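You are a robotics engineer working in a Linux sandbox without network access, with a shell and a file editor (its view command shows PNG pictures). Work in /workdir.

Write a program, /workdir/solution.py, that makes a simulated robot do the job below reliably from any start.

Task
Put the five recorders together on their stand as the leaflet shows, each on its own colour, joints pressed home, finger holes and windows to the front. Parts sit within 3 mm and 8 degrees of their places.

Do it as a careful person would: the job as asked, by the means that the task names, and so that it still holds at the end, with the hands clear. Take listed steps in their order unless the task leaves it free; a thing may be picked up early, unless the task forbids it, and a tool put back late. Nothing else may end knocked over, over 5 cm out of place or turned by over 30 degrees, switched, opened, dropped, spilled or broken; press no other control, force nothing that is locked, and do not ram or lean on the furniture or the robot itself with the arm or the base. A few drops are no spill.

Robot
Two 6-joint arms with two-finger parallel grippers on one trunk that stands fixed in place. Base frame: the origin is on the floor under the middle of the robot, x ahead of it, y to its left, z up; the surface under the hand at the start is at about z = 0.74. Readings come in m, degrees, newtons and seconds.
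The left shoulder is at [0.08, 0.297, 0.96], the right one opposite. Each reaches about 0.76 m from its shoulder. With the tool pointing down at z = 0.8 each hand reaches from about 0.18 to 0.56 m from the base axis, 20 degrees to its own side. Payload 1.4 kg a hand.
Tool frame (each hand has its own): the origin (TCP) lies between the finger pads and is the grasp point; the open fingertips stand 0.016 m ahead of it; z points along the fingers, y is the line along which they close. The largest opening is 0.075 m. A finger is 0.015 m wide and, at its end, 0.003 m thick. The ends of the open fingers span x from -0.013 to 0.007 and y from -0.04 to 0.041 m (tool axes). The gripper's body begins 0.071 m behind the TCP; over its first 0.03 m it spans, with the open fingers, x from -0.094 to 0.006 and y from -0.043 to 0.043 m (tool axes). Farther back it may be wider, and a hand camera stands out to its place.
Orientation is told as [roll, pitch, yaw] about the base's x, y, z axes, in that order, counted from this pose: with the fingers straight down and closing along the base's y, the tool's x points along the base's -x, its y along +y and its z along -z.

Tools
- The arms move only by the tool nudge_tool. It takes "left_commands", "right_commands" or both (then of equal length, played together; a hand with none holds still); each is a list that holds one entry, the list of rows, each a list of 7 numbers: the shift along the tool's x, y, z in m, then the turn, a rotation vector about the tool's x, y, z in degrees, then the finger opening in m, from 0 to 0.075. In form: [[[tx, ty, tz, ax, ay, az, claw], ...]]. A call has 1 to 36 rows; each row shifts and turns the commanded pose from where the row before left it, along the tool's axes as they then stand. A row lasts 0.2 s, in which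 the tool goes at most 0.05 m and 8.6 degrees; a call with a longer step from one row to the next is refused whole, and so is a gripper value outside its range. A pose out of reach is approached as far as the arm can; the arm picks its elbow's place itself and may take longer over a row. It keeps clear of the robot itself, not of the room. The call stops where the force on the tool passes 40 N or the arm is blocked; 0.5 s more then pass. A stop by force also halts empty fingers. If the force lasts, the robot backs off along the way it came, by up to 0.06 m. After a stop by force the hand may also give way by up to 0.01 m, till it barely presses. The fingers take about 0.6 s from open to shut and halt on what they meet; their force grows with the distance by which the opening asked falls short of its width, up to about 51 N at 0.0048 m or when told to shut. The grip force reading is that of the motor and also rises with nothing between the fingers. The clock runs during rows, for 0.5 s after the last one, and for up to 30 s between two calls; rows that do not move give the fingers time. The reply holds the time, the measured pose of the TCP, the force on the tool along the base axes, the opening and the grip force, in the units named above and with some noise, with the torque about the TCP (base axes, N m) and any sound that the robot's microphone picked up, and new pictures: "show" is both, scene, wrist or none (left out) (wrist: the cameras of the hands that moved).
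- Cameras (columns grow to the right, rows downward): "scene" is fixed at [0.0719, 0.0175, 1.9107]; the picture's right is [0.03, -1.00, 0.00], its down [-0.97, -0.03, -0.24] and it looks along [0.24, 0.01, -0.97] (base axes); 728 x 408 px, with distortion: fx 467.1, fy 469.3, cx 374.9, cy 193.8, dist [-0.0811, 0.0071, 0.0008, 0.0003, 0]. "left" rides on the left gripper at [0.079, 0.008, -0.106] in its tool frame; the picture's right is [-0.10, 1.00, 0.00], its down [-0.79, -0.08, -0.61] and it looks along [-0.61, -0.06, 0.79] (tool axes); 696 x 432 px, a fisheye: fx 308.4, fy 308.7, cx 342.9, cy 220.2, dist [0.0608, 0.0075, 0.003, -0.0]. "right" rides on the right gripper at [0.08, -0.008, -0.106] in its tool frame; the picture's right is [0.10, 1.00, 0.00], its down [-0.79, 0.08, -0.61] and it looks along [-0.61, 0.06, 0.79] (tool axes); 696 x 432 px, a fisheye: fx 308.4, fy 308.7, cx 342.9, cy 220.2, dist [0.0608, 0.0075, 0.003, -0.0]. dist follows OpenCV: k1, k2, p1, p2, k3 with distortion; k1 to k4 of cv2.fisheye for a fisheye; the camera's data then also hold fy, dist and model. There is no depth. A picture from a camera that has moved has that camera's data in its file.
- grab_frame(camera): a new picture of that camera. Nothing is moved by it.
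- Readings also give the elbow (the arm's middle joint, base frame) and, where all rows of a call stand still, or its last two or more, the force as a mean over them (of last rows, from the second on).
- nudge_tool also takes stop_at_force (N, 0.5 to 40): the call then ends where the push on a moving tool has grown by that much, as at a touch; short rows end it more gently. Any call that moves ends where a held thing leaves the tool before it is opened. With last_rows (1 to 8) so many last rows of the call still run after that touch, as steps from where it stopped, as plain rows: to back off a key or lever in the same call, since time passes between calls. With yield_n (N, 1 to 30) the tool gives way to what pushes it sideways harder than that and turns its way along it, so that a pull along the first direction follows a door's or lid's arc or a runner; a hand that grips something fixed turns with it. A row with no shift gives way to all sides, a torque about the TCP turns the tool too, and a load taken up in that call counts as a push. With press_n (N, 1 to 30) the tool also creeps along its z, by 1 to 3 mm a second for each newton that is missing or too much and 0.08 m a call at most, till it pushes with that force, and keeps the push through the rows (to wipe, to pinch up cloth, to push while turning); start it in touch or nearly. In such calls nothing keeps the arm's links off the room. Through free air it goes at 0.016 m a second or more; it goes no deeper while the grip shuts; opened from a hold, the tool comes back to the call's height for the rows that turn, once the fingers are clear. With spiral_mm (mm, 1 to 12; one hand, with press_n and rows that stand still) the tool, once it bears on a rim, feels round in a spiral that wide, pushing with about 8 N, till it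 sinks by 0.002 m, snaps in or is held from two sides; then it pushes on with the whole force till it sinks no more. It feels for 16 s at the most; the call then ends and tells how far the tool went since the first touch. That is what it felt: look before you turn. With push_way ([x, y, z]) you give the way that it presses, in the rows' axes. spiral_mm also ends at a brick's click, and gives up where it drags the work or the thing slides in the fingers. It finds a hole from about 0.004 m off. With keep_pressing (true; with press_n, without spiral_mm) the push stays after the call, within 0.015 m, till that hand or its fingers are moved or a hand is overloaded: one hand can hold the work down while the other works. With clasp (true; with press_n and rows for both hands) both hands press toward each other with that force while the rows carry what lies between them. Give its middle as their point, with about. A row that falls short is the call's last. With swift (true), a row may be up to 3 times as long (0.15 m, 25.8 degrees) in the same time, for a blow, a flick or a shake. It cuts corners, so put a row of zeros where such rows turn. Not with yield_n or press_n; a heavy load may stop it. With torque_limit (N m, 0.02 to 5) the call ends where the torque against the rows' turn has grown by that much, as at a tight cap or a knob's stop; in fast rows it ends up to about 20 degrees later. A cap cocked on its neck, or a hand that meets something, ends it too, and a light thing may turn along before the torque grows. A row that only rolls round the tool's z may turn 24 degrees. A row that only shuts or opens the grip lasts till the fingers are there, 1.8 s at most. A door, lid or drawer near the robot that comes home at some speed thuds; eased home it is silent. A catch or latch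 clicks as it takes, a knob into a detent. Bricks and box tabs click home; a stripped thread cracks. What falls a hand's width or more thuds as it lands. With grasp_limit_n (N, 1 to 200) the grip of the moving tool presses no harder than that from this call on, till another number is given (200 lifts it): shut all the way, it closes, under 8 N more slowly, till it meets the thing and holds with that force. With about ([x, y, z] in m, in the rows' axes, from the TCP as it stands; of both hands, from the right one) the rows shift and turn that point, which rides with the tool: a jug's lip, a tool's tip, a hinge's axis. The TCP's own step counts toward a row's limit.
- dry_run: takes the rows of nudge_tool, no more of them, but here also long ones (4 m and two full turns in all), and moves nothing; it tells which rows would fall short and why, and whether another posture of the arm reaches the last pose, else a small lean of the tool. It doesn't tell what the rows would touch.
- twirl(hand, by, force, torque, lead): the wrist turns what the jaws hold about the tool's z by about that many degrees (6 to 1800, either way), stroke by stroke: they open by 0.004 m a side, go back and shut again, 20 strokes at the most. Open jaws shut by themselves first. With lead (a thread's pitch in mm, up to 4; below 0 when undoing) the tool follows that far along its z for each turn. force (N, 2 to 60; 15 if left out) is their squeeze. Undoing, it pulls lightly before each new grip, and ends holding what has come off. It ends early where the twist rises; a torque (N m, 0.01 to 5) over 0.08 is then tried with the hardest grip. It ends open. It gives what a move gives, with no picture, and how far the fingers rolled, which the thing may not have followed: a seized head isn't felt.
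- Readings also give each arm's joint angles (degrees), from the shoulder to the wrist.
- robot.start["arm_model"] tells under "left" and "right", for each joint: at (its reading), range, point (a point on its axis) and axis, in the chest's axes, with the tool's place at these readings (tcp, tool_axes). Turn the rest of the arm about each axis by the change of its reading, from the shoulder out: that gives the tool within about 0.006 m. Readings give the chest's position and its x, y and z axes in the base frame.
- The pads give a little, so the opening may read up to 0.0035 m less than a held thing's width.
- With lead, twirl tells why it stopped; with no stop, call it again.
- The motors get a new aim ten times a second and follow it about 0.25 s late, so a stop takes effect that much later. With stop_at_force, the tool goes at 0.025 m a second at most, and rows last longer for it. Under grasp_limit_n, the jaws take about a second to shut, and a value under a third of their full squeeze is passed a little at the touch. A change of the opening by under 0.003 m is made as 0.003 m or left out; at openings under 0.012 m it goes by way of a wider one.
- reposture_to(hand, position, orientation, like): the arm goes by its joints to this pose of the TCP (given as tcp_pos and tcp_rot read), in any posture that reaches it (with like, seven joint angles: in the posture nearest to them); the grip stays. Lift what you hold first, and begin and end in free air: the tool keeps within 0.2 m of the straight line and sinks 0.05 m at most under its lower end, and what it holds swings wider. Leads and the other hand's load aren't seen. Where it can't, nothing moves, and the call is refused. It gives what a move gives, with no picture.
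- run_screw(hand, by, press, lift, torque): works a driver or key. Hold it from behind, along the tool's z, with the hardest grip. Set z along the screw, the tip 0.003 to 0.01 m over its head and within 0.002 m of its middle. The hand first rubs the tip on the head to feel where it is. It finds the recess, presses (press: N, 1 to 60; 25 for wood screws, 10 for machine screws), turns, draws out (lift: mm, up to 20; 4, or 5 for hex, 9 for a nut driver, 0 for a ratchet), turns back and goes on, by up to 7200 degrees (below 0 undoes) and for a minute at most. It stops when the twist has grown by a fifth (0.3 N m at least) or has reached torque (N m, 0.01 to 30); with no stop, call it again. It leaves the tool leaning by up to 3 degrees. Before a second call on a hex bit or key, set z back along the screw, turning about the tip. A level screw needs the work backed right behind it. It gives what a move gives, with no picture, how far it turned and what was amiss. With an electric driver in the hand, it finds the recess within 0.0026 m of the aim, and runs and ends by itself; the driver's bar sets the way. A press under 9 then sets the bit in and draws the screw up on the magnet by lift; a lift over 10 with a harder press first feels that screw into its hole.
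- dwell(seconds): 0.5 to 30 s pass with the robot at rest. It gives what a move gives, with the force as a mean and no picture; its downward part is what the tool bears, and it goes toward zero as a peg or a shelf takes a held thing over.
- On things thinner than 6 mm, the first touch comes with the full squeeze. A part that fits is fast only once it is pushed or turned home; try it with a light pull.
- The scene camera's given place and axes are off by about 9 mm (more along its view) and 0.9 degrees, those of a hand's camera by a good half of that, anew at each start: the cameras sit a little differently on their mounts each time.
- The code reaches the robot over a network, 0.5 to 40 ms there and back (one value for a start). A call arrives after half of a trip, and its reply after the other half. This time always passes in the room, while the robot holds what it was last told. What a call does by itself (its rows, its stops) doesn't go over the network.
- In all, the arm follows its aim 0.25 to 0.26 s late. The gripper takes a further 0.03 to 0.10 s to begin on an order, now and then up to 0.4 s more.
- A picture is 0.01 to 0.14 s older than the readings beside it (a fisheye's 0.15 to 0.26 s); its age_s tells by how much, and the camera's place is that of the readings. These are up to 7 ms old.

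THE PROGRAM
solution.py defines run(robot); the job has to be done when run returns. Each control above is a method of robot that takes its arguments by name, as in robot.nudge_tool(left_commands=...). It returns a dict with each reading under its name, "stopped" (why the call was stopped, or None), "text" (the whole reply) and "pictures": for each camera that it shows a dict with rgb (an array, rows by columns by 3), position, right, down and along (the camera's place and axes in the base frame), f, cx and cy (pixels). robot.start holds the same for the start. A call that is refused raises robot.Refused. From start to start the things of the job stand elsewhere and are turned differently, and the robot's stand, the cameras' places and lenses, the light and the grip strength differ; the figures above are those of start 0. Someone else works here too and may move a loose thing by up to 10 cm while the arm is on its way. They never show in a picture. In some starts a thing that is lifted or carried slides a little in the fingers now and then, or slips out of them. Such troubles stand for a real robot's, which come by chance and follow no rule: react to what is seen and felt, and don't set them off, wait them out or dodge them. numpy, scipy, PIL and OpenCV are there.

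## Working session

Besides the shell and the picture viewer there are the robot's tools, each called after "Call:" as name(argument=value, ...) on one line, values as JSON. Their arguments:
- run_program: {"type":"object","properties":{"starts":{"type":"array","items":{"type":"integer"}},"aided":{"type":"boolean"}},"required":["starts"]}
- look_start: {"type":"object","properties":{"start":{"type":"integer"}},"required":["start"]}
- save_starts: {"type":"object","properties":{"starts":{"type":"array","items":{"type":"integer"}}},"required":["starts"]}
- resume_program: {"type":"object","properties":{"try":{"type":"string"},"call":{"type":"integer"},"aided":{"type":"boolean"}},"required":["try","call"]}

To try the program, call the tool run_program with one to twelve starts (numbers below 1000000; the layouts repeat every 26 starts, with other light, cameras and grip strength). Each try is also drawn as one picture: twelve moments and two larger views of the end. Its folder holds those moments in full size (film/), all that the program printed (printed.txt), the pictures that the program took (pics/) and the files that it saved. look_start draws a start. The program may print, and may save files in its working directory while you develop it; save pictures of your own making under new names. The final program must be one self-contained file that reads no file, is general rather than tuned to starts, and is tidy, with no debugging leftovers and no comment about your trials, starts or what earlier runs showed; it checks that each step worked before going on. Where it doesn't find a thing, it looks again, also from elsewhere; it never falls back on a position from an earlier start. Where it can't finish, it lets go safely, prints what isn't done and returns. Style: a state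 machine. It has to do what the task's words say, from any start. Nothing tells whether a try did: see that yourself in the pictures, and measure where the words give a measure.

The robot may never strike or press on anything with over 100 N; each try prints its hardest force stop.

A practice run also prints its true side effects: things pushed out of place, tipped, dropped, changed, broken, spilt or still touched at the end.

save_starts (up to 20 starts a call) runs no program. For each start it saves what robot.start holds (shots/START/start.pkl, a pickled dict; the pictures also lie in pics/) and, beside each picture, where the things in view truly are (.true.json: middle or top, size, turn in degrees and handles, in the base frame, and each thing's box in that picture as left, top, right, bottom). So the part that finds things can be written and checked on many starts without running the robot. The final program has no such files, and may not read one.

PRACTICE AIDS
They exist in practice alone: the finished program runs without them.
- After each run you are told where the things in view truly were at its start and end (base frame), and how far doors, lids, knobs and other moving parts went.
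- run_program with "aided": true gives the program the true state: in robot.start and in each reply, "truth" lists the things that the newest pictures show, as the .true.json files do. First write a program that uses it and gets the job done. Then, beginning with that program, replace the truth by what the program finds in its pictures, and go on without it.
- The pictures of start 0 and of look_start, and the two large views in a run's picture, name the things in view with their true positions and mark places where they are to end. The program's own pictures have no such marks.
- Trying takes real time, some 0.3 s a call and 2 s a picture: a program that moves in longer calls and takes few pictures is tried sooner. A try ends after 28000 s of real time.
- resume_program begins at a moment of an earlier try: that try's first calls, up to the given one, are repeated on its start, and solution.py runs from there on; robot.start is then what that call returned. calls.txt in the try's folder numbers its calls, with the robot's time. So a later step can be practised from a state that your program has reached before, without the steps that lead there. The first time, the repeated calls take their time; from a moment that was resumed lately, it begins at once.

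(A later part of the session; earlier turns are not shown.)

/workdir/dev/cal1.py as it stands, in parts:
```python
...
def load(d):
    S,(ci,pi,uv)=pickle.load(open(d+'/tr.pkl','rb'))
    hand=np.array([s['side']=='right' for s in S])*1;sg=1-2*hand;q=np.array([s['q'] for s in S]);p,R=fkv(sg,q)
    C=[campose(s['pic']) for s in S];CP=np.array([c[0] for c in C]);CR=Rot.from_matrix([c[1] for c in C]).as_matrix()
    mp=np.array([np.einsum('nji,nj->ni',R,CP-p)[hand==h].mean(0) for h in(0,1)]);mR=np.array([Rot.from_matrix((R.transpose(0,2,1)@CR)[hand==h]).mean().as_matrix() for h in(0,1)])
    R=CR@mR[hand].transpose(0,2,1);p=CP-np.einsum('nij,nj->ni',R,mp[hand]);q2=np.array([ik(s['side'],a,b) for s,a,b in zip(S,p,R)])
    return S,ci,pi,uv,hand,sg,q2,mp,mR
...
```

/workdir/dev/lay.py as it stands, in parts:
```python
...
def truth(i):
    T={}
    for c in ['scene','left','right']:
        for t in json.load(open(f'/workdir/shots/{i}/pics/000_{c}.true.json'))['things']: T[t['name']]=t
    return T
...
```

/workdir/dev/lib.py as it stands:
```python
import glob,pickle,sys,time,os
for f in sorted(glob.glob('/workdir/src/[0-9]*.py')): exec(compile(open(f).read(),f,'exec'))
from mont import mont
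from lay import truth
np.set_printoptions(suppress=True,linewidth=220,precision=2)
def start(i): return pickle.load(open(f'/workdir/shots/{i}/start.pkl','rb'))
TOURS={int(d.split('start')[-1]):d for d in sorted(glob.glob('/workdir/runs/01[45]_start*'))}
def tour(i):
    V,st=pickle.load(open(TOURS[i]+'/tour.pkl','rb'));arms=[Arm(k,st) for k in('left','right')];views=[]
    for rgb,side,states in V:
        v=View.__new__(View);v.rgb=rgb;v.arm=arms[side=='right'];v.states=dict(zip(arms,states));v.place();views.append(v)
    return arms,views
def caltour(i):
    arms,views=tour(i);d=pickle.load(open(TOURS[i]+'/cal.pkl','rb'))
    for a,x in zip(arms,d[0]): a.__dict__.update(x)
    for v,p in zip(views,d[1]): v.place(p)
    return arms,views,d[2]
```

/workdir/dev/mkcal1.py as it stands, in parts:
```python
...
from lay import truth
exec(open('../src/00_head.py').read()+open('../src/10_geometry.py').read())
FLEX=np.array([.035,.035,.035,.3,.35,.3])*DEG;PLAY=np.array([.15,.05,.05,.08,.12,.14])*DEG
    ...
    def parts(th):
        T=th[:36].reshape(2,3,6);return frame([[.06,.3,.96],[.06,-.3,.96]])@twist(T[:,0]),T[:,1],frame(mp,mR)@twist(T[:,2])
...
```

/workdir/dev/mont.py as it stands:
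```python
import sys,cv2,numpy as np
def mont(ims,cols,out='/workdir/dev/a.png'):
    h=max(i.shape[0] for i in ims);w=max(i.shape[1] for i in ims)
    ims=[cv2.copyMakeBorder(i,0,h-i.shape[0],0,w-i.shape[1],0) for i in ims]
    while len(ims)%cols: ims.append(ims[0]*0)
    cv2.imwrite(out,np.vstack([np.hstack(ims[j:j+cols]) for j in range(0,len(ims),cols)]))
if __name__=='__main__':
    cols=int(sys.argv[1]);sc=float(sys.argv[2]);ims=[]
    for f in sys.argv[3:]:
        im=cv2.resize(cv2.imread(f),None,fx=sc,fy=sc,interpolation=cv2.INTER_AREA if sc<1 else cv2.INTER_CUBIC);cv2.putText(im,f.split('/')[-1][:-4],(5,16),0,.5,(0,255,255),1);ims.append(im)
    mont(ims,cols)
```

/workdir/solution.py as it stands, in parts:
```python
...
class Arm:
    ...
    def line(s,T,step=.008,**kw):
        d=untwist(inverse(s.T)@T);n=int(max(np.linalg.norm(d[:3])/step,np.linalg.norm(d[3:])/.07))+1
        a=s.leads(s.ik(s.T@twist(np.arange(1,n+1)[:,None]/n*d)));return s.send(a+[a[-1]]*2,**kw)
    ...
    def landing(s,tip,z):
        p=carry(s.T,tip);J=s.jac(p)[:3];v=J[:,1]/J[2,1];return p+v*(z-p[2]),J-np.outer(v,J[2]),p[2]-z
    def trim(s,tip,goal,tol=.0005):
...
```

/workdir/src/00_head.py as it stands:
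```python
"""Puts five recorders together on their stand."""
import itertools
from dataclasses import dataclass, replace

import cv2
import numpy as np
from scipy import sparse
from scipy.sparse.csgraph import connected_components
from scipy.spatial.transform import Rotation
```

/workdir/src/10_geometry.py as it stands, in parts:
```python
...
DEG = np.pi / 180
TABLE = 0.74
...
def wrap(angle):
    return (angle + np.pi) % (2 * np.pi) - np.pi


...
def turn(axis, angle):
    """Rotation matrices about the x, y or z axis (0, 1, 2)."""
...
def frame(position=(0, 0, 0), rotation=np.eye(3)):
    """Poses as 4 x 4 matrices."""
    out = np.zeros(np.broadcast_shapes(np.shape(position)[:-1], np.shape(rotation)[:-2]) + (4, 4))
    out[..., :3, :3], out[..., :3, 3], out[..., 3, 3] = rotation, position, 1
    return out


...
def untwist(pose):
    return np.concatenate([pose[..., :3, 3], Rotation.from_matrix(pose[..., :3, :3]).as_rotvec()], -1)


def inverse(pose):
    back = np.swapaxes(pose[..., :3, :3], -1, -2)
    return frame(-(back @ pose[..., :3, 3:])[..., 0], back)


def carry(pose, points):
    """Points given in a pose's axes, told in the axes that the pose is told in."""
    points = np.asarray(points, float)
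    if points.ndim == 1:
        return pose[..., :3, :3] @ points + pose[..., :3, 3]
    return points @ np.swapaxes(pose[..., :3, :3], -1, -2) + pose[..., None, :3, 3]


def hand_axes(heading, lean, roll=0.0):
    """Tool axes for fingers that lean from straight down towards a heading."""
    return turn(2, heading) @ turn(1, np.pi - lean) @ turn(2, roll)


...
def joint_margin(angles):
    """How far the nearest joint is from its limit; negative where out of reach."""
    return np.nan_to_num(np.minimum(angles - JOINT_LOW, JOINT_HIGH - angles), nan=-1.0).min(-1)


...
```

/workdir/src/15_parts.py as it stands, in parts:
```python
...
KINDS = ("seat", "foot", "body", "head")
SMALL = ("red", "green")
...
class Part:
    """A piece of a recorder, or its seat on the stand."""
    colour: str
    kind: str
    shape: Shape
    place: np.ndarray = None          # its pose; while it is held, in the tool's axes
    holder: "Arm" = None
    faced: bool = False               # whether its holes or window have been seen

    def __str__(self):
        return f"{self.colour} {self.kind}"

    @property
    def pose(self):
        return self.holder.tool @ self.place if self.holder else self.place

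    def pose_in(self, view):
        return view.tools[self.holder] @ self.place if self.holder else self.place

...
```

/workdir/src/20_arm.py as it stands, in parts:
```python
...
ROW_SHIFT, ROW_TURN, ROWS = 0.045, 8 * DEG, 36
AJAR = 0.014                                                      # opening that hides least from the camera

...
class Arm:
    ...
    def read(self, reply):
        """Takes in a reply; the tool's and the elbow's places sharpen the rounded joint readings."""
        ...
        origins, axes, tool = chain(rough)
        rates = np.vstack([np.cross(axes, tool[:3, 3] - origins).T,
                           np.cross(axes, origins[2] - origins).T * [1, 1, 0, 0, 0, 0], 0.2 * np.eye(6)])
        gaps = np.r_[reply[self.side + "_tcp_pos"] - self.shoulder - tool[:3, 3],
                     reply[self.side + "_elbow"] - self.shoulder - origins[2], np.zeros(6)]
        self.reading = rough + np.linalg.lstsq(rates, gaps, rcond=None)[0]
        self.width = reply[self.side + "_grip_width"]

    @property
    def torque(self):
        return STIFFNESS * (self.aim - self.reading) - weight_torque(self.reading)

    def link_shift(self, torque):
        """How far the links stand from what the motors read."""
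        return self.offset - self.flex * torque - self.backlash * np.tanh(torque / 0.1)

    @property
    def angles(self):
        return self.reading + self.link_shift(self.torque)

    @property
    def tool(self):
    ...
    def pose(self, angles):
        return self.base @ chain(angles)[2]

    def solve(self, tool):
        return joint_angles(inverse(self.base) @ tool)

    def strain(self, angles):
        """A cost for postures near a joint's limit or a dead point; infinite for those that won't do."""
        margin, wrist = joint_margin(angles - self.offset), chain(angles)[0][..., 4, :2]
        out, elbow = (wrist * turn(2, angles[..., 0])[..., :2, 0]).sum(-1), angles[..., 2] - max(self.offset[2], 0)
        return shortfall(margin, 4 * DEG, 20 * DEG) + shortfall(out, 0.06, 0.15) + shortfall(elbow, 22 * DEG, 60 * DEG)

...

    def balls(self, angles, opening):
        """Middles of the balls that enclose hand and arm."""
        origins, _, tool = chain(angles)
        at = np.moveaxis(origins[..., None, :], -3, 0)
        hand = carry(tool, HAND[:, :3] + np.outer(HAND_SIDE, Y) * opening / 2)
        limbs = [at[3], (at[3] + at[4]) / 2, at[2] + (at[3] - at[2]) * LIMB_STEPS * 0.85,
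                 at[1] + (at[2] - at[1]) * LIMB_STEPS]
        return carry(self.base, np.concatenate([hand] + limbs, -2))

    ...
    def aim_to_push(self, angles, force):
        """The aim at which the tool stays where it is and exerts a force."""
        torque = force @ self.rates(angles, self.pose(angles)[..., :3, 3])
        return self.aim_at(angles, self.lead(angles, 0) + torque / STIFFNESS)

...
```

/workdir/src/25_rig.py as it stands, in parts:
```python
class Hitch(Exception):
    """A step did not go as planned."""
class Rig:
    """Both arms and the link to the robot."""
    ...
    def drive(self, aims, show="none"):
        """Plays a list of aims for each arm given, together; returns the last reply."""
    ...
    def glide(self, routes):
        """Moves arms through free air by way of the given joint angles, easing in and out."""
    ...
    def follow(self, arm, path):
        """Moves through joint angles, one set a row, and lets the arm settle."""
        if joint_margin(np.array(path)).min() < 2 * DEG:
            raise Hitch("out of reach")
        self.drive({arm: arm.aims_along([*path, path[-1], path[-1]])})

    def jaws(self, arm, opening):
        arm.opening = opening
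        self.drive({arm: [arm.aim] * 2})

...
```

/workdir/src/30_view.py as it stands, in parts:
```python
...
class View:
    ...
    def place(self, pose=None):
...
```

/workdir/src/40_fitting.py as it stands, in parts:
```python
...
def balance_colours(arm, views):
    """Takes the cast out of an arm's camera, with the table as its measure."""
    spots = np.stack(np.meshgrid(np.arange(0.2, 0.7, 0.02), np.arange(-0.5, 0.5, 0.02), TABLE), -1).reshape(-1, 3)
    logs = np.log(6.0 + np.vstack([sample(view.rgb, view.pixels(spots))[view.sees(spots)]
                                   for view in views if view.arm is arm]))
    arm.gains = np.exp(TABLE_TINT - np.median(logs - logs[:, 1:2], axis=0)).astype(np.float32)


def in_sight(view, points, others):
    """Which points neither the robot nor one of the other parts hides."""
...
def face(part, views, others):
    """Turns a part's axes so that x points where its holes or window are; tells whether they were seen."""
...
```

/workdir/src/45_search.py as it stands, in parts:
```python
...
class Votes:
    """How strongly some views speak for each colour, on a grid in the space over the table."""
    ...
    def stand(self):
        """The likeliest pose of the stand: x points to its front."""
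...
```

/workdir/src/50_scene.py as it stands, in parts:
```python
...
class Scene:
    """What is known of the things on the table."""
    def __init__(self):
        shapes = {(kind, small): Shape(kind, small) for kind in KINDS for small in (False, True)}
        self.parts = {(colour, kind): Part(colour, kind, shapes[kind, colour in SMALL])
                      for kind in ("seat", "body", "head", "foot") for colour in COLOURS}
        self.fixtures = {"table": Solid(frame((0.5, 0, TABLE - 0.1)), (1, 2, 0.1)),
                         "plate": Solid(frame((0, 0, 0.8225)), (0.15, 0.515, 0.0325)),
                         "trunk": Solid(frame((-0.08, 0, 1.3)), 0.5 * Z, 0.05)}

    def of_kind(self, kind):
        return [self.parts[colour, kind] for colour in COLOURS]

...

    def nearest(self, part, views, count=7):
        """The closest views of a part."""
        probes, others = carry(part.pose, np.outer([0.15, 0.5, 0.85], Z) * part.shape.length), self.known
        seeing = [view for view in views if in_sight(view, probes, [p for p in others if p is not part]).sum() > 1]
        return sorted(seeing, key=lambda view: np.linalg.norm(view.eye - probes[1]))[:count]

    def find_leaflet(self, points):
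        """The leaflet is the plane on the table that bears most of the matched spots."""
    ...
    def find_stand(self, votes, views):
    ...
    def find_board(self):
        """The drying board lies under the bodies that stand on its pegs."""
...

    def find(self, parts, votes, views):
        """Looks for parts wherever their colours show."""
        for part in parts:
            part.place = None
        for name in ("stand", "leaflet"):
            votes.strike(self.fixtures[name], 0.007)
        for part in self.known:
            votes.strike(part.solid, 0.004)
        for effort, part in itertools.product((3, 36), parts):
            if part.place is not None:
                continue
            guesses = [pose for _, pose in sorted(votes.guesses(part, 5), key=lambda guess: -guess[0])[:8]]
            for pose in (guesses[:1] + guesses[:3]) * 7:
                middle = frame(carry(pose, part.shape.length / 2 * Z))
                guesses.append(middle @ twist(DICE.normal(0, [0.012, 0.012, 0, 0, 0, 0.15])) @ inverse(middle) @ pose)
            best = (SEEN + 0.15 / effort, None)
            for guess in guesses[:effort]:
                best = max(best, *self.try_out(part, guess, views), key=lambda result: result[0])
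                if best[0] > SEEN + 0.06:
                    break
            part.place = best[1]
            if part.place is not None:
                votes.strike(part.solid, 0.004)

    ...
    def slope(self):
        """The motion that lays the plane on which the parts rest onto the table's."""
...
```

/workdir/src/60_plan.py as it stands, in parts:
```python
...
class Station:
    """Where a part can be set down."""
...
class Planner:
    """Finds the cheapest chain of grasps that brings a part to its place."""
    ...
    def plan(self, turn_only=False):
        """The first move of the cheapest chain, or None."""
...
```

```bash
cd /workdir; python - <<'E'
import re
def sub(f,a,b):
    s=open(f).read();assert s.count(a)==1,(f,a,s.count(a));open(f,'w').write(s.replace(a,b))
sub('src/00_head.py','from dataclasses import dataclass, replace','from collections import Counter, defaultdict\nfrom dataclasses import dataclass, replace')
sub('src/10_geometry.py','''def hand_axes(''','''def about(point, angle):
    """The motion that turns about the upright line through a point."""
    return frame(point, turn(2, angle)) @ frame(-point)


def yaw(pose):
    return np.arctan2(pose[1, 0], pose[0, 0])


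def distance(a, b):
    """How far one pose is shifted and turned from another."""
    return np.linalg.norm(untwist(inverse(a) @ b).reshape(2, 3), axis=1)


def hand_axes(''')
sub('src/15_parts.py','''    faced: bool = False               # whether its holes or window have been seen
''','''    faced: bool = False               # whether it is known where its holes or window are
    joined: bool = False              # whether it has been pressed home on the part below
    views: tuple = ()                 # close views of it where it now rests
''')
sub('src/20_arm.py','''    def balls(self, angles, opening):''','''    def landing(self, tip, height):
        """Where a point of the tool comes to a height if only the shoulder turns, and how each joint shifts that."""
        point = carry(self.tool, tip)
        rates = self.rates(self.angles, point)
        way = rates[:, 1] / rates[2, 1]
        return point + way * (height - point[2]), rates - np.outer(way, rates[2])

    def levelled(self, angles, tip, height):
        """These angles, with the shoulder turned so that a point of the tool is at a height."""
        point = carry(self.pose(angles), tip)
        return angles + np.eye(6)[1] * (height - point[2]) / self.rates(angles, point)[2, 1]

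    def balls(self, angles, opening):''')
sub('src/20_arm.py','''    def strain(self, angles):''','''    def posture(self, x, y, z, heading, lean, roll):
        """The angles for a pose told for the left arm, in m and degrees; mirrored for the right one."""
        return self.solve(frame((x, y * self.sign, z), hand_axes(*DEG * np.array([heading * self.sign, lean, roll * self.sign]))))

    def strain(self, angles):''')
sub('src/25_rig.py','''    def jaws(self, arm, opening):''','''    def trim(self, arm, tip, goal):
        """Steers with the wrist till the shoulder alone would bring a point of the tool down on a goal."""
        urge = np.zeros(6)
        for _ in range(8):
            before, (spot, rates) = arm.angles, arm.landing(tip, goal[2])
            if np.linalg.norm(goal - spot) < 0.0005:
                return
            wanted = before.copy()
            wanted[3:5] += np.clip(np.linalg.solve(rates[:2, 3:5], (goal - spot)[:2]), -3 * DEG, 3 * DEG)
            if not 0.003 < carry(arm.pose(wanted), tip)[2] - goal[2] < 0.012:
                wanted = arm.levelled(wanted, tip, goal[2] + HOVER)
            self.follow(arm, [wanted + urge])
            stuck = np.abs(arm.angles - before) < np.abs(wanted - before) / 2
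            urge = np.where(stuck, urge + np.sign(wanted - before) * 0.12 * DEG, 0)

    def push(self, arm, tool, force, rows=3):
        """Builds up or eases a force with the tool at a pose; returns what was heard."""
        aim = arm.aim_to_push(arm.solve(tool), force)
        if joint_margin(aim) < 0:
            raise Hitch("can't push from here")
        return self.drive({arm: [*np.linspace(arm.aim, aim, rows + 1)[1:], aim]}).get("heard", "")

    def jaws(self, arm, opening):''')
sub('src/20_arm.py','''AJAR = 0.014''','''HOVER = 0.007                                                     # height from which a part is lined up
AJAR = 0.014''')
sub('src/50_scene.py','''    @property
    def known(self):''','''    @property
    def pieces(self):
        return [part for part in self.parts.values() if part.kind != "seat"]

    @property
    def known(self):''')
sub('src/50_scene.py','''shapes[kind, colour in SMALL])''','''shapes[kind, colour in SMALL], faced=kind in ("seat", "head"))''')
sub('src/50_scene.py','''0.5 * Z, 0.05)}
''','''0.5 * Z, 0.05)}
        self.table_spots = np.zeros((0, 3))
''')
sub('src/50_scene.py','''    def nearest(self, part, views, count=7):
        """The closest views of a part."""
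        probes, others = carry(part.pose, np.outer([0.15, 0.5, 0.85], Z) * part.shape.length), self.known
        seeing = [view for view in views if in_sight(view, probes, [p for p in others if p is not part]).sum() > 1]
        return sorted(seeing, key=lambda view: np.linalg.norm(view.eye - probes[1]))[:count]
''','''    def mate(self, part):
        """What a part belongs on."""
        return self.parts[part.colour, KINDS[KINDS.index(part.kind) - 1]]

    def stack(self, part):
        """A part and those joined to it below."""
        return [part] + (self.stack(self.mate(part)) if part.joined else [])

    def off_nest(self, part):
        """From where a part's lower end belongs to where it is."""
        mate = self.mate(part)
        return part.point(0) - carry(mate.pose, mate.shape.nest * Z)

    def seated(self, part):
        return part.kind == "seat" or (part.place is not None and part.upright and self.seated(self.mate(part))
                                       and (np.abs(self.off_nest(part)) < [0.005, 0.005, 0.007]).all())

    def off_front(self, part):
        """By how much a part, with those joined to it, is turned from the front."""
        front = yaw(self.parts[part.colour, "seat"].pose)
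        turns = np.unwrap([yaw(each.pose) - front for each in self.stack(part)])
        return wrap((turns.min() + turns.max()) / 2)

    def shown(self, part, view):
        """The share of a part that nothing hides in a view."""
        probes = carry(part.pose_in(view), np.outer(np.arange(0.1, 1, 0.2), Z) * part.shape.length)
        clear = in_sight(view, probes, [other for other in self.known if other is not part])
        rays = probes + np.geomspace(0.06, 0.9, 12)[:, None, None] * (view.eye - probes)
        for solid in self.fixtures.values():
            clear &= (solid.distance(rays) > 0).all(0)
        return clear.mean()

    def nearest(self, part, views, count=7):
        """The closest views of a part."""
        views = sorted(views, key=lambda view: np.linalg.norm(view.eye - part.point(0.5)))
        return tuple(itertools.islice((view for view in views if self.shown(part, view) > 0.5), count))
''')
sub('src/50_scene.py','''    def find(self, parts, votes, views):''','''    def find_table(self):
        """There is table at least as far as things stand on it."""
        things = np.array([part.point(0.5) for part in self.known])
        axes = [np.arange(low, high, 0.015) for low, high in zip(things.min(0)[:2], things.max(0)[:2])]
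        self.table_spots = np.stack(np.meshgrid(*axes, TABLE), -1).reshape(-1, 3)

    def find(self, parts, votes, views):''')
E
cat > src/80_job.py <<'E'


# ------------------------------------------------------------- state machine

# Poses of the left hand: x, y, z, heading, lean, roll.
TOUR = [(0.5, 0.15, 1.05, 20, 30, -10), (0.4, 0.2, 1.0, 50, 30, -30), (0.3, 0.15, 1.0, 30, 10, -10),
        (0.2, 0.15, 1.0, 0, 50, -10), (0.45, 0.15, 1.0, 30, 50, 0), (0.2, 0.15, 1.0, -30, 40, 20),
        (0.2, 0.25, 1.0, -50, 30, 20), (0.25, 0.5, 1.0, 0, 10, -30), (0.25, 0.6, 1.0, 0, 50, 20),
        (0.25, 0.6, 1.0, -10, 20, 30), (0.55, 0.55, 1.05, -20, 50, 30), (0.45, 0.6, 1.0, -30, 50, 0),
        (0.5, 0.35, 1.0, -60, 50, 30), (0.45, 0.15, 1.0, -80, 20, 10)]


class Job:
    def __init__(self, robot):
        self.rig, self.scene = Rig(robot), Scene()
        self.views, self.points = [], None

    def run(self, state):
        while state:
            state = self.step(state)

    def step(self, state):
        return state()

    def calibrate(self):
        """Looks at the table from all round, and learns from that how arms and cameras truly stand."""
        for arm in self.rig.arms:
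            arm.opening = AJAR
        for stop in range(len(TOUR)):
            self.rig.glide({arm: [arm.posture(*TOUR[(7 + arm.sign * (stop + 1)) % len(TOUR)])] for arm in self.rig.arms})
            self.views += self.rig.look(*self.rig.arms)
        self.points = calibrate(self.rig.arms, self.views)
        for arm in self.rig.arms:
            balance_colours(arm, self.views)
        return self.survey

    def survey(self):
        """Finds the things, levels the model on them, and finds them once more."""
        scene, views = self.scene, self.views
        for _ in range(2):
            votes = Votes(views)
            scene.find_leaflet(self.points)
            scene.find_stand(votes, views)
            scene.find(scene.pieces, votes, views)
            motion = scene.slope()
            self.points = carry(motion, self.points)
            for arm in self.rig.arms:
                arm.base = motion @ arm.base
            for view in views:
                view.place(motion @ view.pose)
            for part in scene.known:
                part.place = motion @ part.place
        if len(scene.known) < len(scene.parts):
            raise Hitch("not all parts are seen")
        scene.find_board()
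        scene.find_table()
        for part in scene.pieces:
            part.views = scene.nearest(part, views, 14)
            face(part, part.views, scene.known)
        return self.select

    def select(self):
        return None
E
cat > dev/harness.py <<'E'


# ================= development harness =================
import pickle, io, os, time, hashlib, weakref, traceback, sys
np.set_printoptions(suppress=True, linewidth=250, precision=1)
RESUME = None; STOP = lambda job, state: False; PREP = lambda job, state: state
_ids = {}
class _P(pickle.Pickler):
    def persistent_id(s, o):
        if isinstance(o, type) and globals().get(o.__name__) is o and o.__module__ == __name__: return ('c', o.__name__)
        if isinstance(o, Spy): return ('r', 0)
        if isinstance(o, np.ndarray) and o.size > 200000:
            if id(o) not in _ids or _ids[id(o)][0]() is not o:
                h = hashlib.md5(o.tobytes()).hexdigest(); _ids[id(o)] = (weakref.ref(o), h)
                (np.savez if o.ndim == 3 else np.savez_compressed)(f'/workdir/store/{h}.npz', o)
            return ('a', _ids[id(o)][1])
class _U(pickle.Unpickler):
    def persistent_load(s, p):
        return globals()[p[1]] if p[0] == 'c' else None if p[0] == 'r' else np.load(f'/workdir/store/{p[1]}.npz')['arr_0']
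def dumps(o):
    b = io.BytesIO(); _P(b).dump(o); return b.getvalue()
def loads(b): return _U(io.BytesIO(b)).load()
def records(run, name='states'):
    f = open(f'/workdir/runs/{run}/{name}.pkl', 'rb')
    while True:
        try: yield pickle.load(f)
        except Exception: return
def load_state(run, call):
    n, name, b = [r for r in records(run) if r[0] == call or call == r[1] or call is None][0 if call is not None else -1]
    return n, name, loads(b)
def log(*a):
    if SPY: print(SPY[0].n, *a, file=SPY[0].file, flush=True)
    elif LOUD: print(*a)
SPY = []; LOUD = []
class Spy:
    def __init__(s, robot):
        s.robot, s.n, s.start, s.Refused, s.truth = robot, 0, robot.start, robot.Refused, {}
        s.file = open('log.txt', 'w'); SPY.append(s); s.wait = 0
    def __getattr__(s, name):
        def call(**kw):
            t = time.time()
            try: rep = getattr(s.robot, name)(**kw)
            except s.robot.Refused as e: log('REFUSED', name, str(e)[:200]); raise
            s.n += 1; s.wait += time.time() - t; s.rep = rep
            for t in rep.pop('truth', None) or []: s.truth[t['name'].replace(' recorder', '')] = dict(t, n=s.n)
            odd = [(k[:90], v) for k, v in rep.items() if v is not None and not k.startswith(('left_', 'right_', 'chest', 'text', 'pict', 'clock')) and 'allow' not in k]
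            if odd: log('  reply', odd)
            pickle.dump((s.n, name, {k: v for k, v in rep.items() if k not in ('pictures', 'text')}, s.truth, [k for k in kw if 'comm' in k]), open('calls.pkl', 'ab'))
            return rep
        return call
def told(part):
    t = SPY[0].truth.get(str(part))
    return '' if not t or t['n'] < SPY[0].n else f"[{part.kind} {np.multiply(t['centre'], 1e3).round().astype(int)} y{(t['yaw'] + 90 + 180) % 360 - 180:.0f} t{t['tilt']:.0f}]"
_step, _look = Job.step, Rig.look
def look(s, *arms):
    views = _look(s, *arms)
    pickle.dump((SPY[0].n, SPY[0].state, dumps((SPY[0].job, views)), SPY[0].truth), open('looks.pkl', 'ab')); return views
def step(job, state):
    spy = SPY[0]; spy.state = state.__name__
    pickle.dump((spy.n, state.__name__, dumps(job)), open('states.pkl', 'ab'))
    part = getattr(job, 'part', None)
    log(state.__name__.upper(), part, *([told(part), told(job.scene.mate(part))] if part else []))
    if STOP(job, state.__name__) or os.path.exists('/workdir/STOP'): return None
    return _step(job, state)
def run(robot):
    cv2.setNumThreads(1); Job.step, Rig.look = step, look
    spy = Spy(robot); t = time.time()
    if RESUME:
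        spy.n, name, job = load_state(*RESUME); job.rig.robot = spy; state = PREP(job, getattr(job, name))
    else: job = Job(spy); state = job.calibrate
    spy.job = job
    try: job.run(state)
    except Exception: log(traceback.format_exc()); print(traceback.format_exc()[-700:])
    print('calls', spy.n, 'real', int(time.time() - t), 'wait', int(spy.wait), 'cpu', int(time.process_time()))
E
cat > dev/mk.sh <<'E'
# usage: mk.sh 'extra python line(s)'
cd /workdir; cat src/[0-9]*.py dev/harness.py > solution.py; printf '%s\n' "$@" >> solution.py; python -m py_compile solution.py
E
mkdir -p store; cat >> dev/lib.py <<'E'
exec(compile(open('/workdir/dev/harness.py').read(),'harness','exec'))
def sub(f,a,b):
    s=open(f).read();assert s.count(a)==1,(f,a,s.count(a));open(f,'w').write(s.replace(a,b))
E
cat > dev/ed.py <<'E'
import glob
def sub(f,a,b):
    f=glob.glob(f'/workdir/src/{f}*')[0] if f[0].isdigit() else f
    s=open(f).read();assert s.count(a)==1,(f,a,s.count(a));open(f,'w').write(s.replace(a,b))
E
sh dev/mk.sh; env | grep -i thread
```

```text
(no output)
```

Call:
run_program(starts=[2,3,5,7,8,10,12], aided=true)

```text
start 2: the program ran to its end; ended at 55 s after 28 calls; force stops 0; side effects: none; picture: runs/019_start2/film.png
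truly, at the start (base frame, m): red recorder foot middle [0.378, 0.267, 0.765], turned 65.0 degrees; cream recorder foot middle [0.406, -0.1, 0.773], turned 129.0 degrees; brown recorder foot middle [0.341, -0.223, 0.773], turned -65.0 degrees; blue recorder foot middle [0.421, 0.514, 0.773], turned 52.0 degrees; green recorder foot middle [0.358, -0.328, 0.765], turned 58.0 degrees; red recorder body middle [0.558, -0.319, 0.817], turned -86.0 degrees; red recorder head middle [0.41, 0.374, 0.753], turned 153.0 degrees; cream recorder body middle [0.632, -0.297, 0.835], turned -123.0 degrees; cream recorder head middle [0.509, 0.269, 0.755], turned 145.0 degrees; brown recorder body middle [0.614, -0.425, 0.835], turned -78.0 degrees; brown recorder head middle [0.343, 0.045, 0.755], turned 149.0 degrees; blue recorder body middle [0.623, -0.361, 0.835], turned -108.0 degrees; blue recorder head middle [0.33, 0.251, 0.755], turned 83.0 degrees; green recorder body middle [0.549, -0.384, 0.817], turned -70.0 degrees; green recorder head middle [0.375, 0.148, 0.753], turned -156.0 degrees; recorder stand middle [0.5, 0.0, 0.773], turned -90.0 degrees
truly, at the end (base frame, m): red recorder foot middle [0.378, 0.267, 0.765], turned 65.0 degrees; cream recorder foot middle [0.406, -0.1, 0.773], turned 129.0 degrees; brown recorder foot middle [0.341, -0.223, 0.773], turned -65.0 degrees; blue recorder foot middle [0.421, 0.514, 0.773], turned 52.0 degrees; green recorder foot middle [0.358, -0.328, 0.765], turned 58.0 degrees; red recorder body middle [0.558, -0.319, 0.817], turned -86.0 degrees; red recorder head middle [0.41, 0.374, 0.753], turned 153.0 degrees; cream recorder body middle [0.632, -0.297, 0.835], turned -123.0 degrees; cream recorder head middle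 [0.509, 0.269, 0.755], turned 145.0 degrees; brown recorder body middle [0.614, -0.425, 0.835], turned -78.0 degrees; brown recorder head middle [0.343, 0.045, 0.755], turned 149.0 degrees; blue recorder body middle [0.623, -0.361, 0.835], turned -108.0 degrees; blue recorder head middle [0.33, 0.251, 0.755], turned 83.0 degrees; green recorder body middle [0.549, -0.384, 0.817], turned -70.0 degrees; green recorder head middle [0.375, 0.148, 0.753], turned -156.0 degrees; drying board middle [0.588, -0.356, 0.762], turned -98.0 degrees
calls 28 real 116 wait 58 cpu 20

start 3: the program ran to its end; ended at 56 s after 28 calls; force stops 0; side effects: none; picture: runs/019_start3/film.png
truly, at the start (base frame, m): red recorder foot middle [0.429, 0.344, 0.765], turned 152.0 degrees; cream recorder foot middle [0.56, -0.092, 0.773], turned -28.0 degrees; brown recorder foot middle [0.336, -0.391, 0.773], turned 23.0 degrees; blue recorder foot middle [0.26, 0.343, 0.773], turned -3.0 degrees; green recorder foot middle [0.321, -0.109, 0.765], turned 147.0 degrees; red recorder body middle [0.419, -0.286, 0.817], turned -68.0 degrees; red recorder head middle [0.326, 0.017, 0.753], turned 146.0 degrees; cream recorder body middle [0.483, -0.243, 0.835], turned -105.0 degrees; cream recorder head middle [0.545, 0.021, 0.755], turned 82.0 degrees; brown recorder body middle [0.505, -0.371, 0.835], turned -60.0 degrees; brown recorder head middle [0.542, 0.235, 0.755], turned 86.0 degrees; blue recorder body middle [0.494, -0.307, 0.835], turned -90.0 degrees; blue recorder head middle [0.373, 0.456, 0.755], turned -58.0 degrees; green recorder body middle [0.431, -0.351, 0.817], turned -52.0 degrees; green recorder head middle [0.29, 0.187, 0.753],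 turned -128.0 degrees; drying board middle [0.459, -0.313, 0.762], turned -80.0 degrees
truly, at the end (base frame, m): red recorder foot middle [0.429, 0.344, 0.765], turned 152.0 degrees; cream recorder foot middle [0.56, -0.092, 0.773], turned -28.0 degrees; brown recorder foot middle [0.336, -0.391, 0.773], turned 23.0 degrees; blue recorder foot middle [0.26, 0.343, 0.773], turned -3.0 degrees; green recorder foot middle [0.321, -0.109, 0.765], turned 147.0 degrees; red recorder body middle [0.419, -0.286, 0.817], turned -68.0 degrees; red recorder head middle [0.326, 0.017, 0.753], turned 146.0 degrees; cream recorder body middle [0.483, -0.243, 0.835], turned -105.0 degrees; cream recorder head middle [0.545, 0.021, 0.755], turned 82.0 degrees; brown recorder body middle [0.505, -0.371, 0.835], turned -60.0 degrees; brown recorder head middle [0.542, 0.235, 0.755], turned 86.0 degrees; blue recorder body middle [0.494, -0.307, 0.835], turned -90.0 degrees; blue recorder head middle [0.373, 0.456, 0.755], turned -58.0 degrees; green recorder body middle [0.431, -0.351, 0.817], turned -52.0 degrees; green recorder head middle [0.29, 0.187, 0.753], turned -128.0 degrees; drying board middle [0.459, -0.313, 0.762], turned -80.0 degrees
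calls 28 real 116 wait 61 cpu 20

start 5: the program ran to its end; ended at 56 s after 28 calls; force stops 0; side effects: none; picture: runs/019_start5/film.png
truly, at the start (base frame, m): red recorder foot middle [0.582, 0.446, 0.765], turned -75.0 degrees; cream recorder foot middle [0.665, -0.27, 0.773], turned 71.0 degrees; brown recorder foot middle [0.386, -0.458, 0.773], turned -74.0 degrees; blue recorder foot middle [0.403, 0.479, 0.773], turned 13.0 degrees; green recorder foot middle [0.284, -0.263, 0.765], turned 35.0 degrees; red recorder body middle [0.488, -0.249, 0.817], turned -91.0 degrees; red recorder head middle [0.371, 0.124, 0.753], turned -156.0 degrees; cream recorder body middle [0.564, -0.234, 0.835], turned -128.0 degrees; cream recorder head middle [0.606, 0.34, 0.755], turned -120.0 degrees; brown recorder body middle [0.533, -0.361, 0.835], turned -83.0 degrees; brown recorder head middle [0.491, 0.536, 0.755], turned -94.0 degrees; blue recorder body middle [0.548, -0.297, 0.835], turned -113.0 degrees; blue recorder head middle [0.487, 0.332, 0.755], turned 120.0 degrees; green recorder body middle [0.473, -0.313, 0.817], turned -75.0 degrees; green recorder head middle [0.321, 0.204, 0.753], turned -41.0 degrees; drying board middle [0.514, -0.289, 0.762], turned -103.0 degrees
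truly, at the end (base frame, m): red recorder foot middle [0.582, 0.446, 0.765], turned -75.0 degrees; cream recorder foot middle [0.665, -0.27, 0.773], turned 71.0 degrees; brown recorder foot middle [0.386, -0.458, 0.773], turned -74.0 degrees; blue recorder foot middle [0.403, 0.479, 0.773], turned 13.0 degrees; green recorder foot middle [0.284, -0.263, 0.765], turned 35.0 degrees; red recorder body middle [0.488, -0.249, 0.817], turned -91.0 degrees; red recorder head middle [0.371, 0.124, 0.753], turned -156.0 degrees; cream recorder body middle [0.564, -0.234, 0.835], turned -128.0 degrees; cream recorder head middle [0.606, 0.34, 0.755], turned -120.0 degrees; brown recorder body middle [0.533, -0.361, 0.835], turned -83.0 degrees; brown recorder head middle [0.491, 0.536, 0.755], turned -94.0 degrees; blue recorder body middle [0.548, -0.297, 0.835], turned -113.0 degrees; blue recorder head middle [0.487, 0.332, 0.755], turned 120.0 degrees; green recorder body middle [0.473, -0.313, 0.817], turned -75.0 degrees; green recorder head middle [0.321, 0.204, 0.753], turned -41.0 degrees; drying board middle [0.514, -0.289, 0.762], turned -103.0 degrees
calls 28 real 127 wait 57 cpu 32

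start 7: the program ran to its end; ended at 56 s after 28 calls; force stops 0; side effects: none; picture: runs/019_start7/film.png
truly, at the start (base frame, m): red recorder foot middle [0.564, 0.185, 0.765], turned -167.0 degrees; cream recorder foot middle [0.319, -0.384, 0.773], turned -87.0 degrees; brown recorder foot middle [0.413, -0.197, 0.773], turned -101.0 degrees; blue recorder foot middle [0.587, 0.269, 0.773], turned -102.0 degrees; green recorder foot middle [0.345, -0.092, 0.765], turned 153.0 degrees; red recorder body middle [0.576, -0.329, 0.817], turned -77.0 degrees; red recorder head middle [0.395, 0.144, 0.753], turned 138.0 degrees; cream recorder body middle [0.646, -0.297, 0.835], turned -114.0 degrees; cream recorder head middle [0.403, -0.002, 0.755], turned 95.0 degrees; brown recorder body middle [0.647, -0.427, 0.835], turned -69.0 degrees; brown recorder head middle [0.33, 0.441, 0.755], turned -55.0 degrees; blue recorder body middle [0.646, -0.362, 0.835], turned -99.0 degrees; blue recorder head middle [0.489, 0.419, 0.755], turned -79.0 degrees; green recorder body middle [0.577, -0.395, 0.817], turned -61.0 degrees; green recorder head middle [0.361, 0.246, 0.753], turned -27.0 degrees; drying board middle [0.611, -0.362, 0.762], turned -89.0 degrees
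truly, at the end (base frame, m): red recorder foot middle [0.564, 0.185, 0.765], turned -167.0 degrees; cream recorder foot middle [0.319, -0.384, 0.773], turned -87.0 degrees; brown recorder foot middle [0.413, -0.197, 0.773], turned -101.0 degrees; blue recorder foot middle [0.587, 0.269, 0.773], turned -102.0 degrees; green recorder foot middle [0.345, -0.092, 0.765], turned 153.0 degrees; red recorder body middle [0.576, -0.329, 0.817], turned -77.0 degrees; red recorder head middle [0.395, 0.144, 0.753], turned 138.0 degrees; cream recorder body middle [0.646, -0.297, 0.835], turned -114.0 degrees; cream recorder head middle [0.403, -0.002, 0.755], turned 95.0 degrees; brown recorder body middle [0.647, -0.427, 0.835], turned -69.0 degrees; brown recorder head middle [0.33, 0.441, 0.755], turned -55.0 degrees; blue recorder body middle [0.646, -0.362, 0.835], turned -99.0 degrees; blue recorder head middle [0.489, 0.419, 0.755], turned -79.0 degrees; green recorder body middle [0.577, -0.395, 0.817], turned -61.0 degrees; green recorder head middle [0.361, 0.246, 0.753], turned -27.0 degrees
calls 28 real 113 wait 56 cpu 21

start 8: the program ran to its end; ended at 56 s after 28 calls; force stops 0; side effects: none; picture: runs/019_start8/film.png
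truly, at the start (base frame, m): red recorder foot middle [0.29, 0.125, 0.765], turned 113.0 degrees; cream recorder foot middle [0.625, -0.501, 0.773], turned 169.0 degrees; brown recorder foot middle [0.312, -0.171, 0.773], turned 106.0 degrees; blue recorder foot middle [0.371, -0.011, 0.773], turned -53.0 degrees; green recorder foot middle [0.313, -0.343, 0.765], turned 72.0 degrees; red recorder body middle [0.499, -0.282, 0.817], turned -88.0 degrees; red recorder head middle [0.515, 0.494, 0.753], turned -27.0 degrees; cream recorder body middle [0.573, -0.264, 0.835], turned -125.0 degrees; cream recorder head middle [0.508, 0.27, 0.755], turned -143.0 degrees; brown recorder body middle [0.55, -0.391, 0.835], turned -80.0 degrees; brown recorder head middle [0.615, 0.075, 0.755], turned -99.0 degrees; blue recorder body middle [0.562, -0.328, 0.835], turned -110.0 degrees; blue recorder head middle [0.312, 0.446, 0.755], turned 65.0 degrees; green recorder body middle [0.487, -0.347, 0.817], turned -72.0 degrees; green recorder head middle [0.51, 0.37, 0.753], turned -166.0 degrees; drying board middle [0.527, -0.321, 0.762], turned -100.0 degrees
truly, at the end (base frame, m): red recorder foot middle [0.29, 0.125, 0.765], turned 113.0 degrees; cream recorder foot middle [0.625, -0.501, 0.773], turned 169.0 degrees; brown recorder foot middle [0.312, -0.171, 0.773], turned 106.0 degrees; blue recorder foot middle [0.371, -0.011, 0.773], turned -53.0 degrees; green recorder foot middle [0.313, -0.343, 0.765], turned 72.0 degrees; red recorder body middle [0.499, -0.282, 0.817], turned -88.0 degrees; red recorder head middle [0.515, 0.494, 0.753], turned -27.0 degrees; cream recorder body middle [0.573, -0.264, 0.835], turned -125.0 degrees; cream recorder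 head middle [0.508, 0.27, 0.755], turned -143.0 degrees; brown recorder body middle [0.55, -0.391, 0.835], turned -80.0 degrees; brown recorder head middle [0.615, 0.075, 0.755], turned -99.0 degrees; blue recorder body middle [0.562, -0.328, 0.835], turned -110.0 degrees; blue recorder head middle [0.312, 0.446, 0.755], turned 65.0 degrees; green recorder body middle [0.487, -0.347, 0.817], turned -72.0 degrees; green recorder head middle [0.51, 0.37, 0.753], turned -166.0 degrees; drying board middle [0.527, -0.321, 0.762], turned -100.0 degrees
Traceback (most recent call last):
  File "solution.py", line 1557, in run
    try: job.run(state)
         ~~~~~~~^^^^^^^
  File "solution.py", line 1442, in run
    state = self.step(state)
  File "solution.py", line 1549, in step
    return _step(job, state)
  File "solution.py", line 1445, in step
    return state()
  File "solution.py", line 1476, in survey
    raise Hitch("not all parts are seen")
<run_path>.Hitch: not all parts are seen

calls 28 real 133 wait 62 cpu 27

start 10: the program ran to its end; ended at 56 s after 28 calls; force stops 0; side effects: none; picture: runs/019_start10/film.png
truly, at the start (base frame, m): red recorder foot middle [0.292, 0.289, 0.765], turned 145.0 degrees; cream recorder foot middle [0.598, -0.333, 0.773], turned 26.0 degrees; brown recorder foot middle [0.539, -0.135, 0.773], turned 178.0 degrees; blue recorder foot middle [0.3, 0.4, 0.773], turned 88.0 degrees; green recorder foot middle [0.316, -0.369, 0.765], turned 133.0 degrees; red recorder body middle [0.397, -0.226, 0.817], turned -74.0 degrees; red recorder head middle [0.391, 0.298, 0.753], turned 119.0 degrees; cream recorder body middle [0.465, -0.189, 0.835], turned -111.0 degrees; cream recorder head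 middle [0.66, 0.262, 0.755], turned -18.0 degrees; brown recorder body middle [0.473, -0.319, 0.835], turned -66.0 degrees; brown recorder head middle [0.656, 0.445, 0.755], turned -58.0 degrees; blue recorder body middle [0.469, -0.254, 0.835], turned -96.0 degrees; blue recorder head middle [0.447, 0.468, 0.755], turned -138.0 degrees; green recorder body middle [0.401, -0.292, 0.817], turned -58.0 degrees; green recorder head middle [0.616, 0.119, 0.753], turned -29.0 degrees; drying board middle [0.434, -0.257, 0.762], turned -86.0 degrees
truly, at the end (base frame, m): red recorder foot middle [0.292, 0.289, 0.765], turned 145.0 degrees; cream recorder foot middle [0.598, -0.333, 0.773], turned 26.0 degrees; brown recorder foot middle [0.539, -0.135, 0.773], turned 178.0 degrees; blue recorder foot middle [0.3, 0.4, 0.773], turned 88.0 degrees; green recorder foot middle [0.316, -0.369, 0.765], turned 133.0 degrees; red recorder body middle [0.397, -0.226, 0.817], turned -74.0 degrees; red recorder head middle [0.391, 0.298, 0.753], turned 119.0 degrees; cream recorder body middle [0.465, -0.189, 0.835], turned -111.0 degrees; cream recorder head middle [0.66, 0.262, 0.755], turned -18.0 degrees; brown recorder body middle [0.473, -0.319, 0.835], turned -66.0 degrees; brown recorder head middle [0.656, 0.445, 0.755], turned -58.0 degrees; blue recorder body middle [0.469, -0.254, 0.835], turned -96.0 degrees; blue recorder head middle [0.447, 0.468, 0.755], turned -138.0 degrees; green recorder body middle [0.401, -0.292, 0.817], turned -58.0 degrees; green recorder head middle [0.616, 0.119, 0.753], turned -29.0 degrees; drying board middle [0.434, -0.257, 0.762], turned -86.0 degrees
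calls 28 real 114 wait 59 cpu 21

start 12: the program ran to its end; ended at 56 s after 28 calls; force stops 0; side effects: none; picture: runs/019_start12/film.png
truly, at the start (base frame, m): red recorder foot middle [0.306, 0.131, 0.765], turned 122.0 degrees; cream recorder foot middle [0.421, -0.461, 0.773], turned 12.0 degrees; brown recorder foot middle [0.302, -0.068, 0.773], turned 160.0 degrees; blue recorder foot middle [0.525, 0.313, 0.773], turned 59.0 degrees; green recorder foot middle [0.374, -0.293, 0.765], turned -143.0 degrees; red recorder body middle [0.472, -0.239, 0.817], turned -82.0 degrees; red recorder head middle [0.43, 0.312, 0.753], turned -8.0 degrees; cream recorder body middle [0.544, -0.212, 0.835], turned -119.0 degrees; cream recorder head middle [0.583, 0.419, 0.755], turned -68.0 degrees; brown recorder body middle [0.536, -0.341, 0.835], turned -74.0 degrees; brown recorder head middle [0.281, 0.031, 0.755], turned 117.0 degrees; blue recorder body middle [0.54, -0.276, 0.835], turned -104.0 degrees; blue recorder head middle [0.538, 0.146, 0.755], turned 52.0 degrees; green recorder body middle [0.468, -0.305, 0.817], turned -66.0 degrees; green recorder head middle [0.363, 0.479, 0.753], turned 67.0 degrees; drying board middle [0.505, -0.274, 0.762], turned -94.0 degrees
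truly, at the end (base frame, m): red recorder foot middle [0.306, 0.131, 0.765], turned 122.0 degrees; cream recorder foot middle [0.421, -0.461, 0.773], turned 12.0 degrees; brown recorder foot middle [0.302, -0.068, 0.773], turned 160.0 degrees; blue recorder foot middle [0.525, 0.313, 0.773], turned 59.0 degrees; green recorder foot middle [0.374, -0.293, 0.765], turned -143.0 degrees; red recorder body middle [0.472, -0.239, 0.817], turned -82.0 degrees; red recorder head middle [0.43, 0.312, 0.753], turned -8.0 degrees; cream recorder body middle [0.544, -0.212, 0.835], turned -119.0 degrees; cream recorder head middle [0.583, 0.419, 0.755], turned -68.0 degrees; brown recorder body middle [0.536, -0.341, 0.835], turned -74.0 degrees; brown recorder head middle [0.281, 0.031, 0.755], turned 117.0 degrees; blue recorder body middle [0.54, -0.276, 0.835], turned -104.0 degrees; blue recorder head middle [0.538, 0.146, 0.755], turned 52.0 degrees; green recorder body middle [0.468, -0.305, 0.817], turned -66.0 degrees; green recorder head middle [0.363, 0.479, 0.753], turned 67.0 degrees; drying board middle [0.505, -0.274, 0.762], turned -94.0 degrees
calls 28 real 122 wait 60 cpu 24
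```

```bash
cd /workdir
wc -l src/* | tail -14; cd dev; cat > mkjobs.py <<'E'
from lib import *
class Fake: pass
os.makedirs('jobs',exist_ok=True)
for i in TOURS:
    arms,views,P=caltour(i);f=Fake();f.start=start(i);job=Job(f);job.rig.robot=None;job.rig.arms=arms;job.views=views;job.points=P
    for a in arms: balance_colours(a,views)
    job.survey();open(f'jobs/{i}.pkl','wb').write(dumps((job.rig.arms,job.scene)));print(i,end=' ')
for i in (2,3,5,7,10,12):
    job=load_state(f'019_start{i}','select')[2];open(f'jobs/{i}.pkl','wb').write(dumps((job.rig.arms,job.scene)))
job=load_state('019_start8','survey')[2]
try: job.survey()
except Hitch: print([str(p) for p in job.scene.pieces if p.place is None])
E
time python mkjobs.py
cat > t_plan.py <<'E'
from lib import *
PARK=(0.25,0.56,1.05,30,30,0)
def stations(sc,p):
    m=sc.mate(p);d=m.shape.length-m.shape.nest
    goal=Station(frame(carry(m.pose,m.shape.nest*Z),turn(2,yaw(m.pose))),0,d,m)
    return (replace(goal,pose=p.pose) if sc.seated(p) else Station(p.pose,0,.028*(p.upright and p.point(0)[2]>TABLE+.008))),goal
for i in map(int,sys.argv[1:]):
    arms,sc=loads(open(f'jobs/{i}.pkl','rb').read());t=time.time();out=[];tr=0;n=0
    for a in arms: a.reading=a.aim=a.posture(*PARK)-a.offset
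    for kind in KINDS[1:]:
        todo=sc.of_kind(kind);out.append('|')
        while todo:
            plans=[]
            for p in todo:
                P=Planner(sc,arms,p,*stations(sc,p));m=P.plan();plans.append((P.total,len(plans),p,m))
                if P.total<{'foot':3,'body':2,'head':4}[kind]: break
            total,_,p,m=min(plans);todo.remove(p);s=f'{p.colour[:2]}{total:.1f}:'
            for k in range(6):
                if m is None: s+='FAIL';p.place=stations(sc,p)[1].pose;break
                a=m.arm;lean=np.degrees(np.arctan2(-m.grasp[2,0],-m.grasp[2,2]));n+=1
                s+=a.side[0].upper()+f'{lean:.0f}'+(f'/{m.grasp[2,3]/p.shape.length:.1f}'.replace('0.','.') if kind=='head' else '')+('' if m.last else 's' if m.target.mate else 't' if m.target.pose[2,2]>.9 else 'l')
                p.place=m.target.pose
                if m.last: break
                m=Planner(sc,arms,p,*stations(sc,p)).plan()
            out.append(s)
    print(i,*out,'n',n,'t%.0f'%(time.time()-t),flush=True)
E
export OMP_NUM_THREADS=1 OPENBLAS_NUM_THREADS=1; timeout 280 python t_plan.py 0 > a.txt 2>&1 & timeout 280 python t_plan.py 2 >b.txt 2>&1; wait; cat a.txt b.txt
```

```text
   10 src/00_head.py
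  157 src/10_geometry.py
  136 src/15_parts.py
  165 src/20_arm.py
  111 src/25_rig.py
   70 src/30_view.py
  116 src/35_calibration.py
  155 src/40_fitting.py
   81 src/45_search.py
  166 src/50_scene.py
  109 src/55_room.py
  146 src/60_plan.py
   63 src/80_job.py
 1485 total
1 0 11 13 18 20 21 22 24 4 6 9 ['cream foot']
0 | re0.0:L30 cr1.0:R30tR45 br1.0:R30sL30 bl0.0:R40 gr0.3:R30 | re0.3:L60 cr0.2:L50 br0.2:R45 bl0.0:R30 gr0.0:R30 | cr2.9:L75/.4sL60/.3 br2.8:L60/.3sR60/.3 gr2.9:L65/.3sR65/.3 re5.7:L-90/.4lL55/.6tL50/.4 bl5.9:L-90/.7lL60/.3sR60/.3 n 24 t21
2 | re0.0:L40 cr0.0:L35 br0.0:L40 bl0.0:L40 gr0.0:R30 | re0.3:R60 cr0.1:R40 br0.1:R40 bl0.1:R35 gr0.0:R30 | re2.9:L75/.4sL65/.3 cr3.0:L80/.3sL65/.4 br1.2:R70/.4 bl2.6:R-50/.4 gr3.4:L80/.3sR65/.3 n 18 t4
real	3m21.142s
user	3m20.188s
sys	0m2.196s
```

```bash
cd /workdir/dev; export OMP_NUM_THREADS=1 OPENBLAS_NUM_THREADS=1; timeout 560 python t_plan.py 1 3 4 5 6 7 9 10 > a.txt 2>&1 & timeout 560 python t_plan.py 11 12 13 18 20 21 22 24 >b.txt 2>&1; wait; cat a.txt b.txt | sed -E 's/[a-z]{2}[01]\.[0-9]:[^ ]* //g'
```

```text
1 | | | re3.0:L75/.4sL65/.3 cr2.7:L65/.4sL60/.3 br2.8:L60/.3sR60/.3 bl3.4:L90/.4sR70/.4 gr6.3:L-90/.7lL65/.3sR65/.3 n 23 t8
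3 | | | re3.2:R80/.3sL65/.3 br3.0:L90/.4sR60/.3 bl2.8:L65/.4sR60/.3 gr3.1:L75/.4sR65/.3 crinf:FAIL n 18 t16
4 | | | re2.9:L65/.3sL65/.3 cr3.5:L-45/.6tL40/.6 br2.9:L60/.3sR60/.3 gr2.9:L55/.6tR30/.4 bl5.6:L-110/.5lR65/.3 n 21 t10
5 | | | re3.1:L80/.3sL65/.3 br3.2:L90/.4sR65/.4 bl3.0:L80/.4sR60/.3 gr4.2:L-65/.7tR40/.4 cr6.1:L120/.7lL65/.4sL65/.4 n 22 t14
6 | | | re2.9:L55/.6tL30/.4 cr2.8:R80/.4sR60/.3 bl3.2:L90/.3sR60/.3 br6.0:L130/.5lR55/.6tR45/.7 grinf:FAIL n 19 t14
7 | | | re3.7:L90/.4sL65/.3 cr2.8:L80/.4sL60/.3 br2.7:L65/.4sR60/.3 bl3.1:L70/.4sR70/.4 gr4.1:L-65/.7tR40/.4 n 20 t6
9 | | | cr2.9:L65/.4sL60/.3 gr2.4:R-45/.4 bl5.5:L-120/.3lL60/.3sR60/.3 re6.0:L-90/.7lL55/.7tL45/.4 brinf:FAIL n 20 t23
10 | | | re3.1:L75/.4sL65/.3 bl3.0:L80/.4sR60/.3 crinf:FAIL brinf:FAIL grinf:FAIL n 16 t22
11 | | | re2.9:L65/.3sL65/.3 cr3.5:L-45/.6tL45/.4 bl3.6:L-45/.6tR35/.6 gr2.9:L55/.6tR45/.4 brinf:FAIL n 18 t15
12 | | | re3.6:L-45/.6tL30/.4 cr3.2:L60/.3sR60/.3 gr6.0:L-90/.6lL65/.3sR65/.3 blinf:FAIL n 18 t11
13 | | | re2.9:L65/.7tL30/.4 cr2.8:L70/.4sL60/.3 br3.5:L80/.4sR60/.3 bl2.9:L80/.4sR65/.3 gr5.9:L-70/.7sR65/.3 n 20 t7
18 | | | re2.9:R75/.4sL65/.3 cr2.8:L60/.3sL60/.3 gr5.6:L-120/.5lR-45/.3 blinf:FAIL n 17 t9
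20 | re2.3:L60sL35 | | re3.0:L55/.6tL30/.4 cr2.9:L65/.4sL60/.3 br3.2:L80/.3sR60/.3 gr3.0:L65/.3sR65/.3 blinf:FAIL n 21 t10
21 | | | re3.0:L65/.7tL30/.4 br3.7:R-45/.6tR45/.4 bl3.5:L90/.4sR60/.3 gr3.9:L-55/.7tL55/.6 cr5.3:L-90/.4lL65/.4sL65/.4 n 21 t16
22 | | | br2.9:L75/.4sL60/.3 bl3.3:L80/.3sR60/.3 gr3.4:L65/.7tR35/.4 re5.5:L-90/.4lL65/.3sL65/.3 cr5.4:L-120/.5lL60/.3sL65/.4 n 24 t24
24 | | | re4.0:L90/.4sL65/.3 cr2.7:L60/.3sL60/.3 br3.0:L65/.4sR60/.3 bl3.6:L-45/.6tR40/.6 gr3.0:R75/.4sR65/.3 n 21 t6
```

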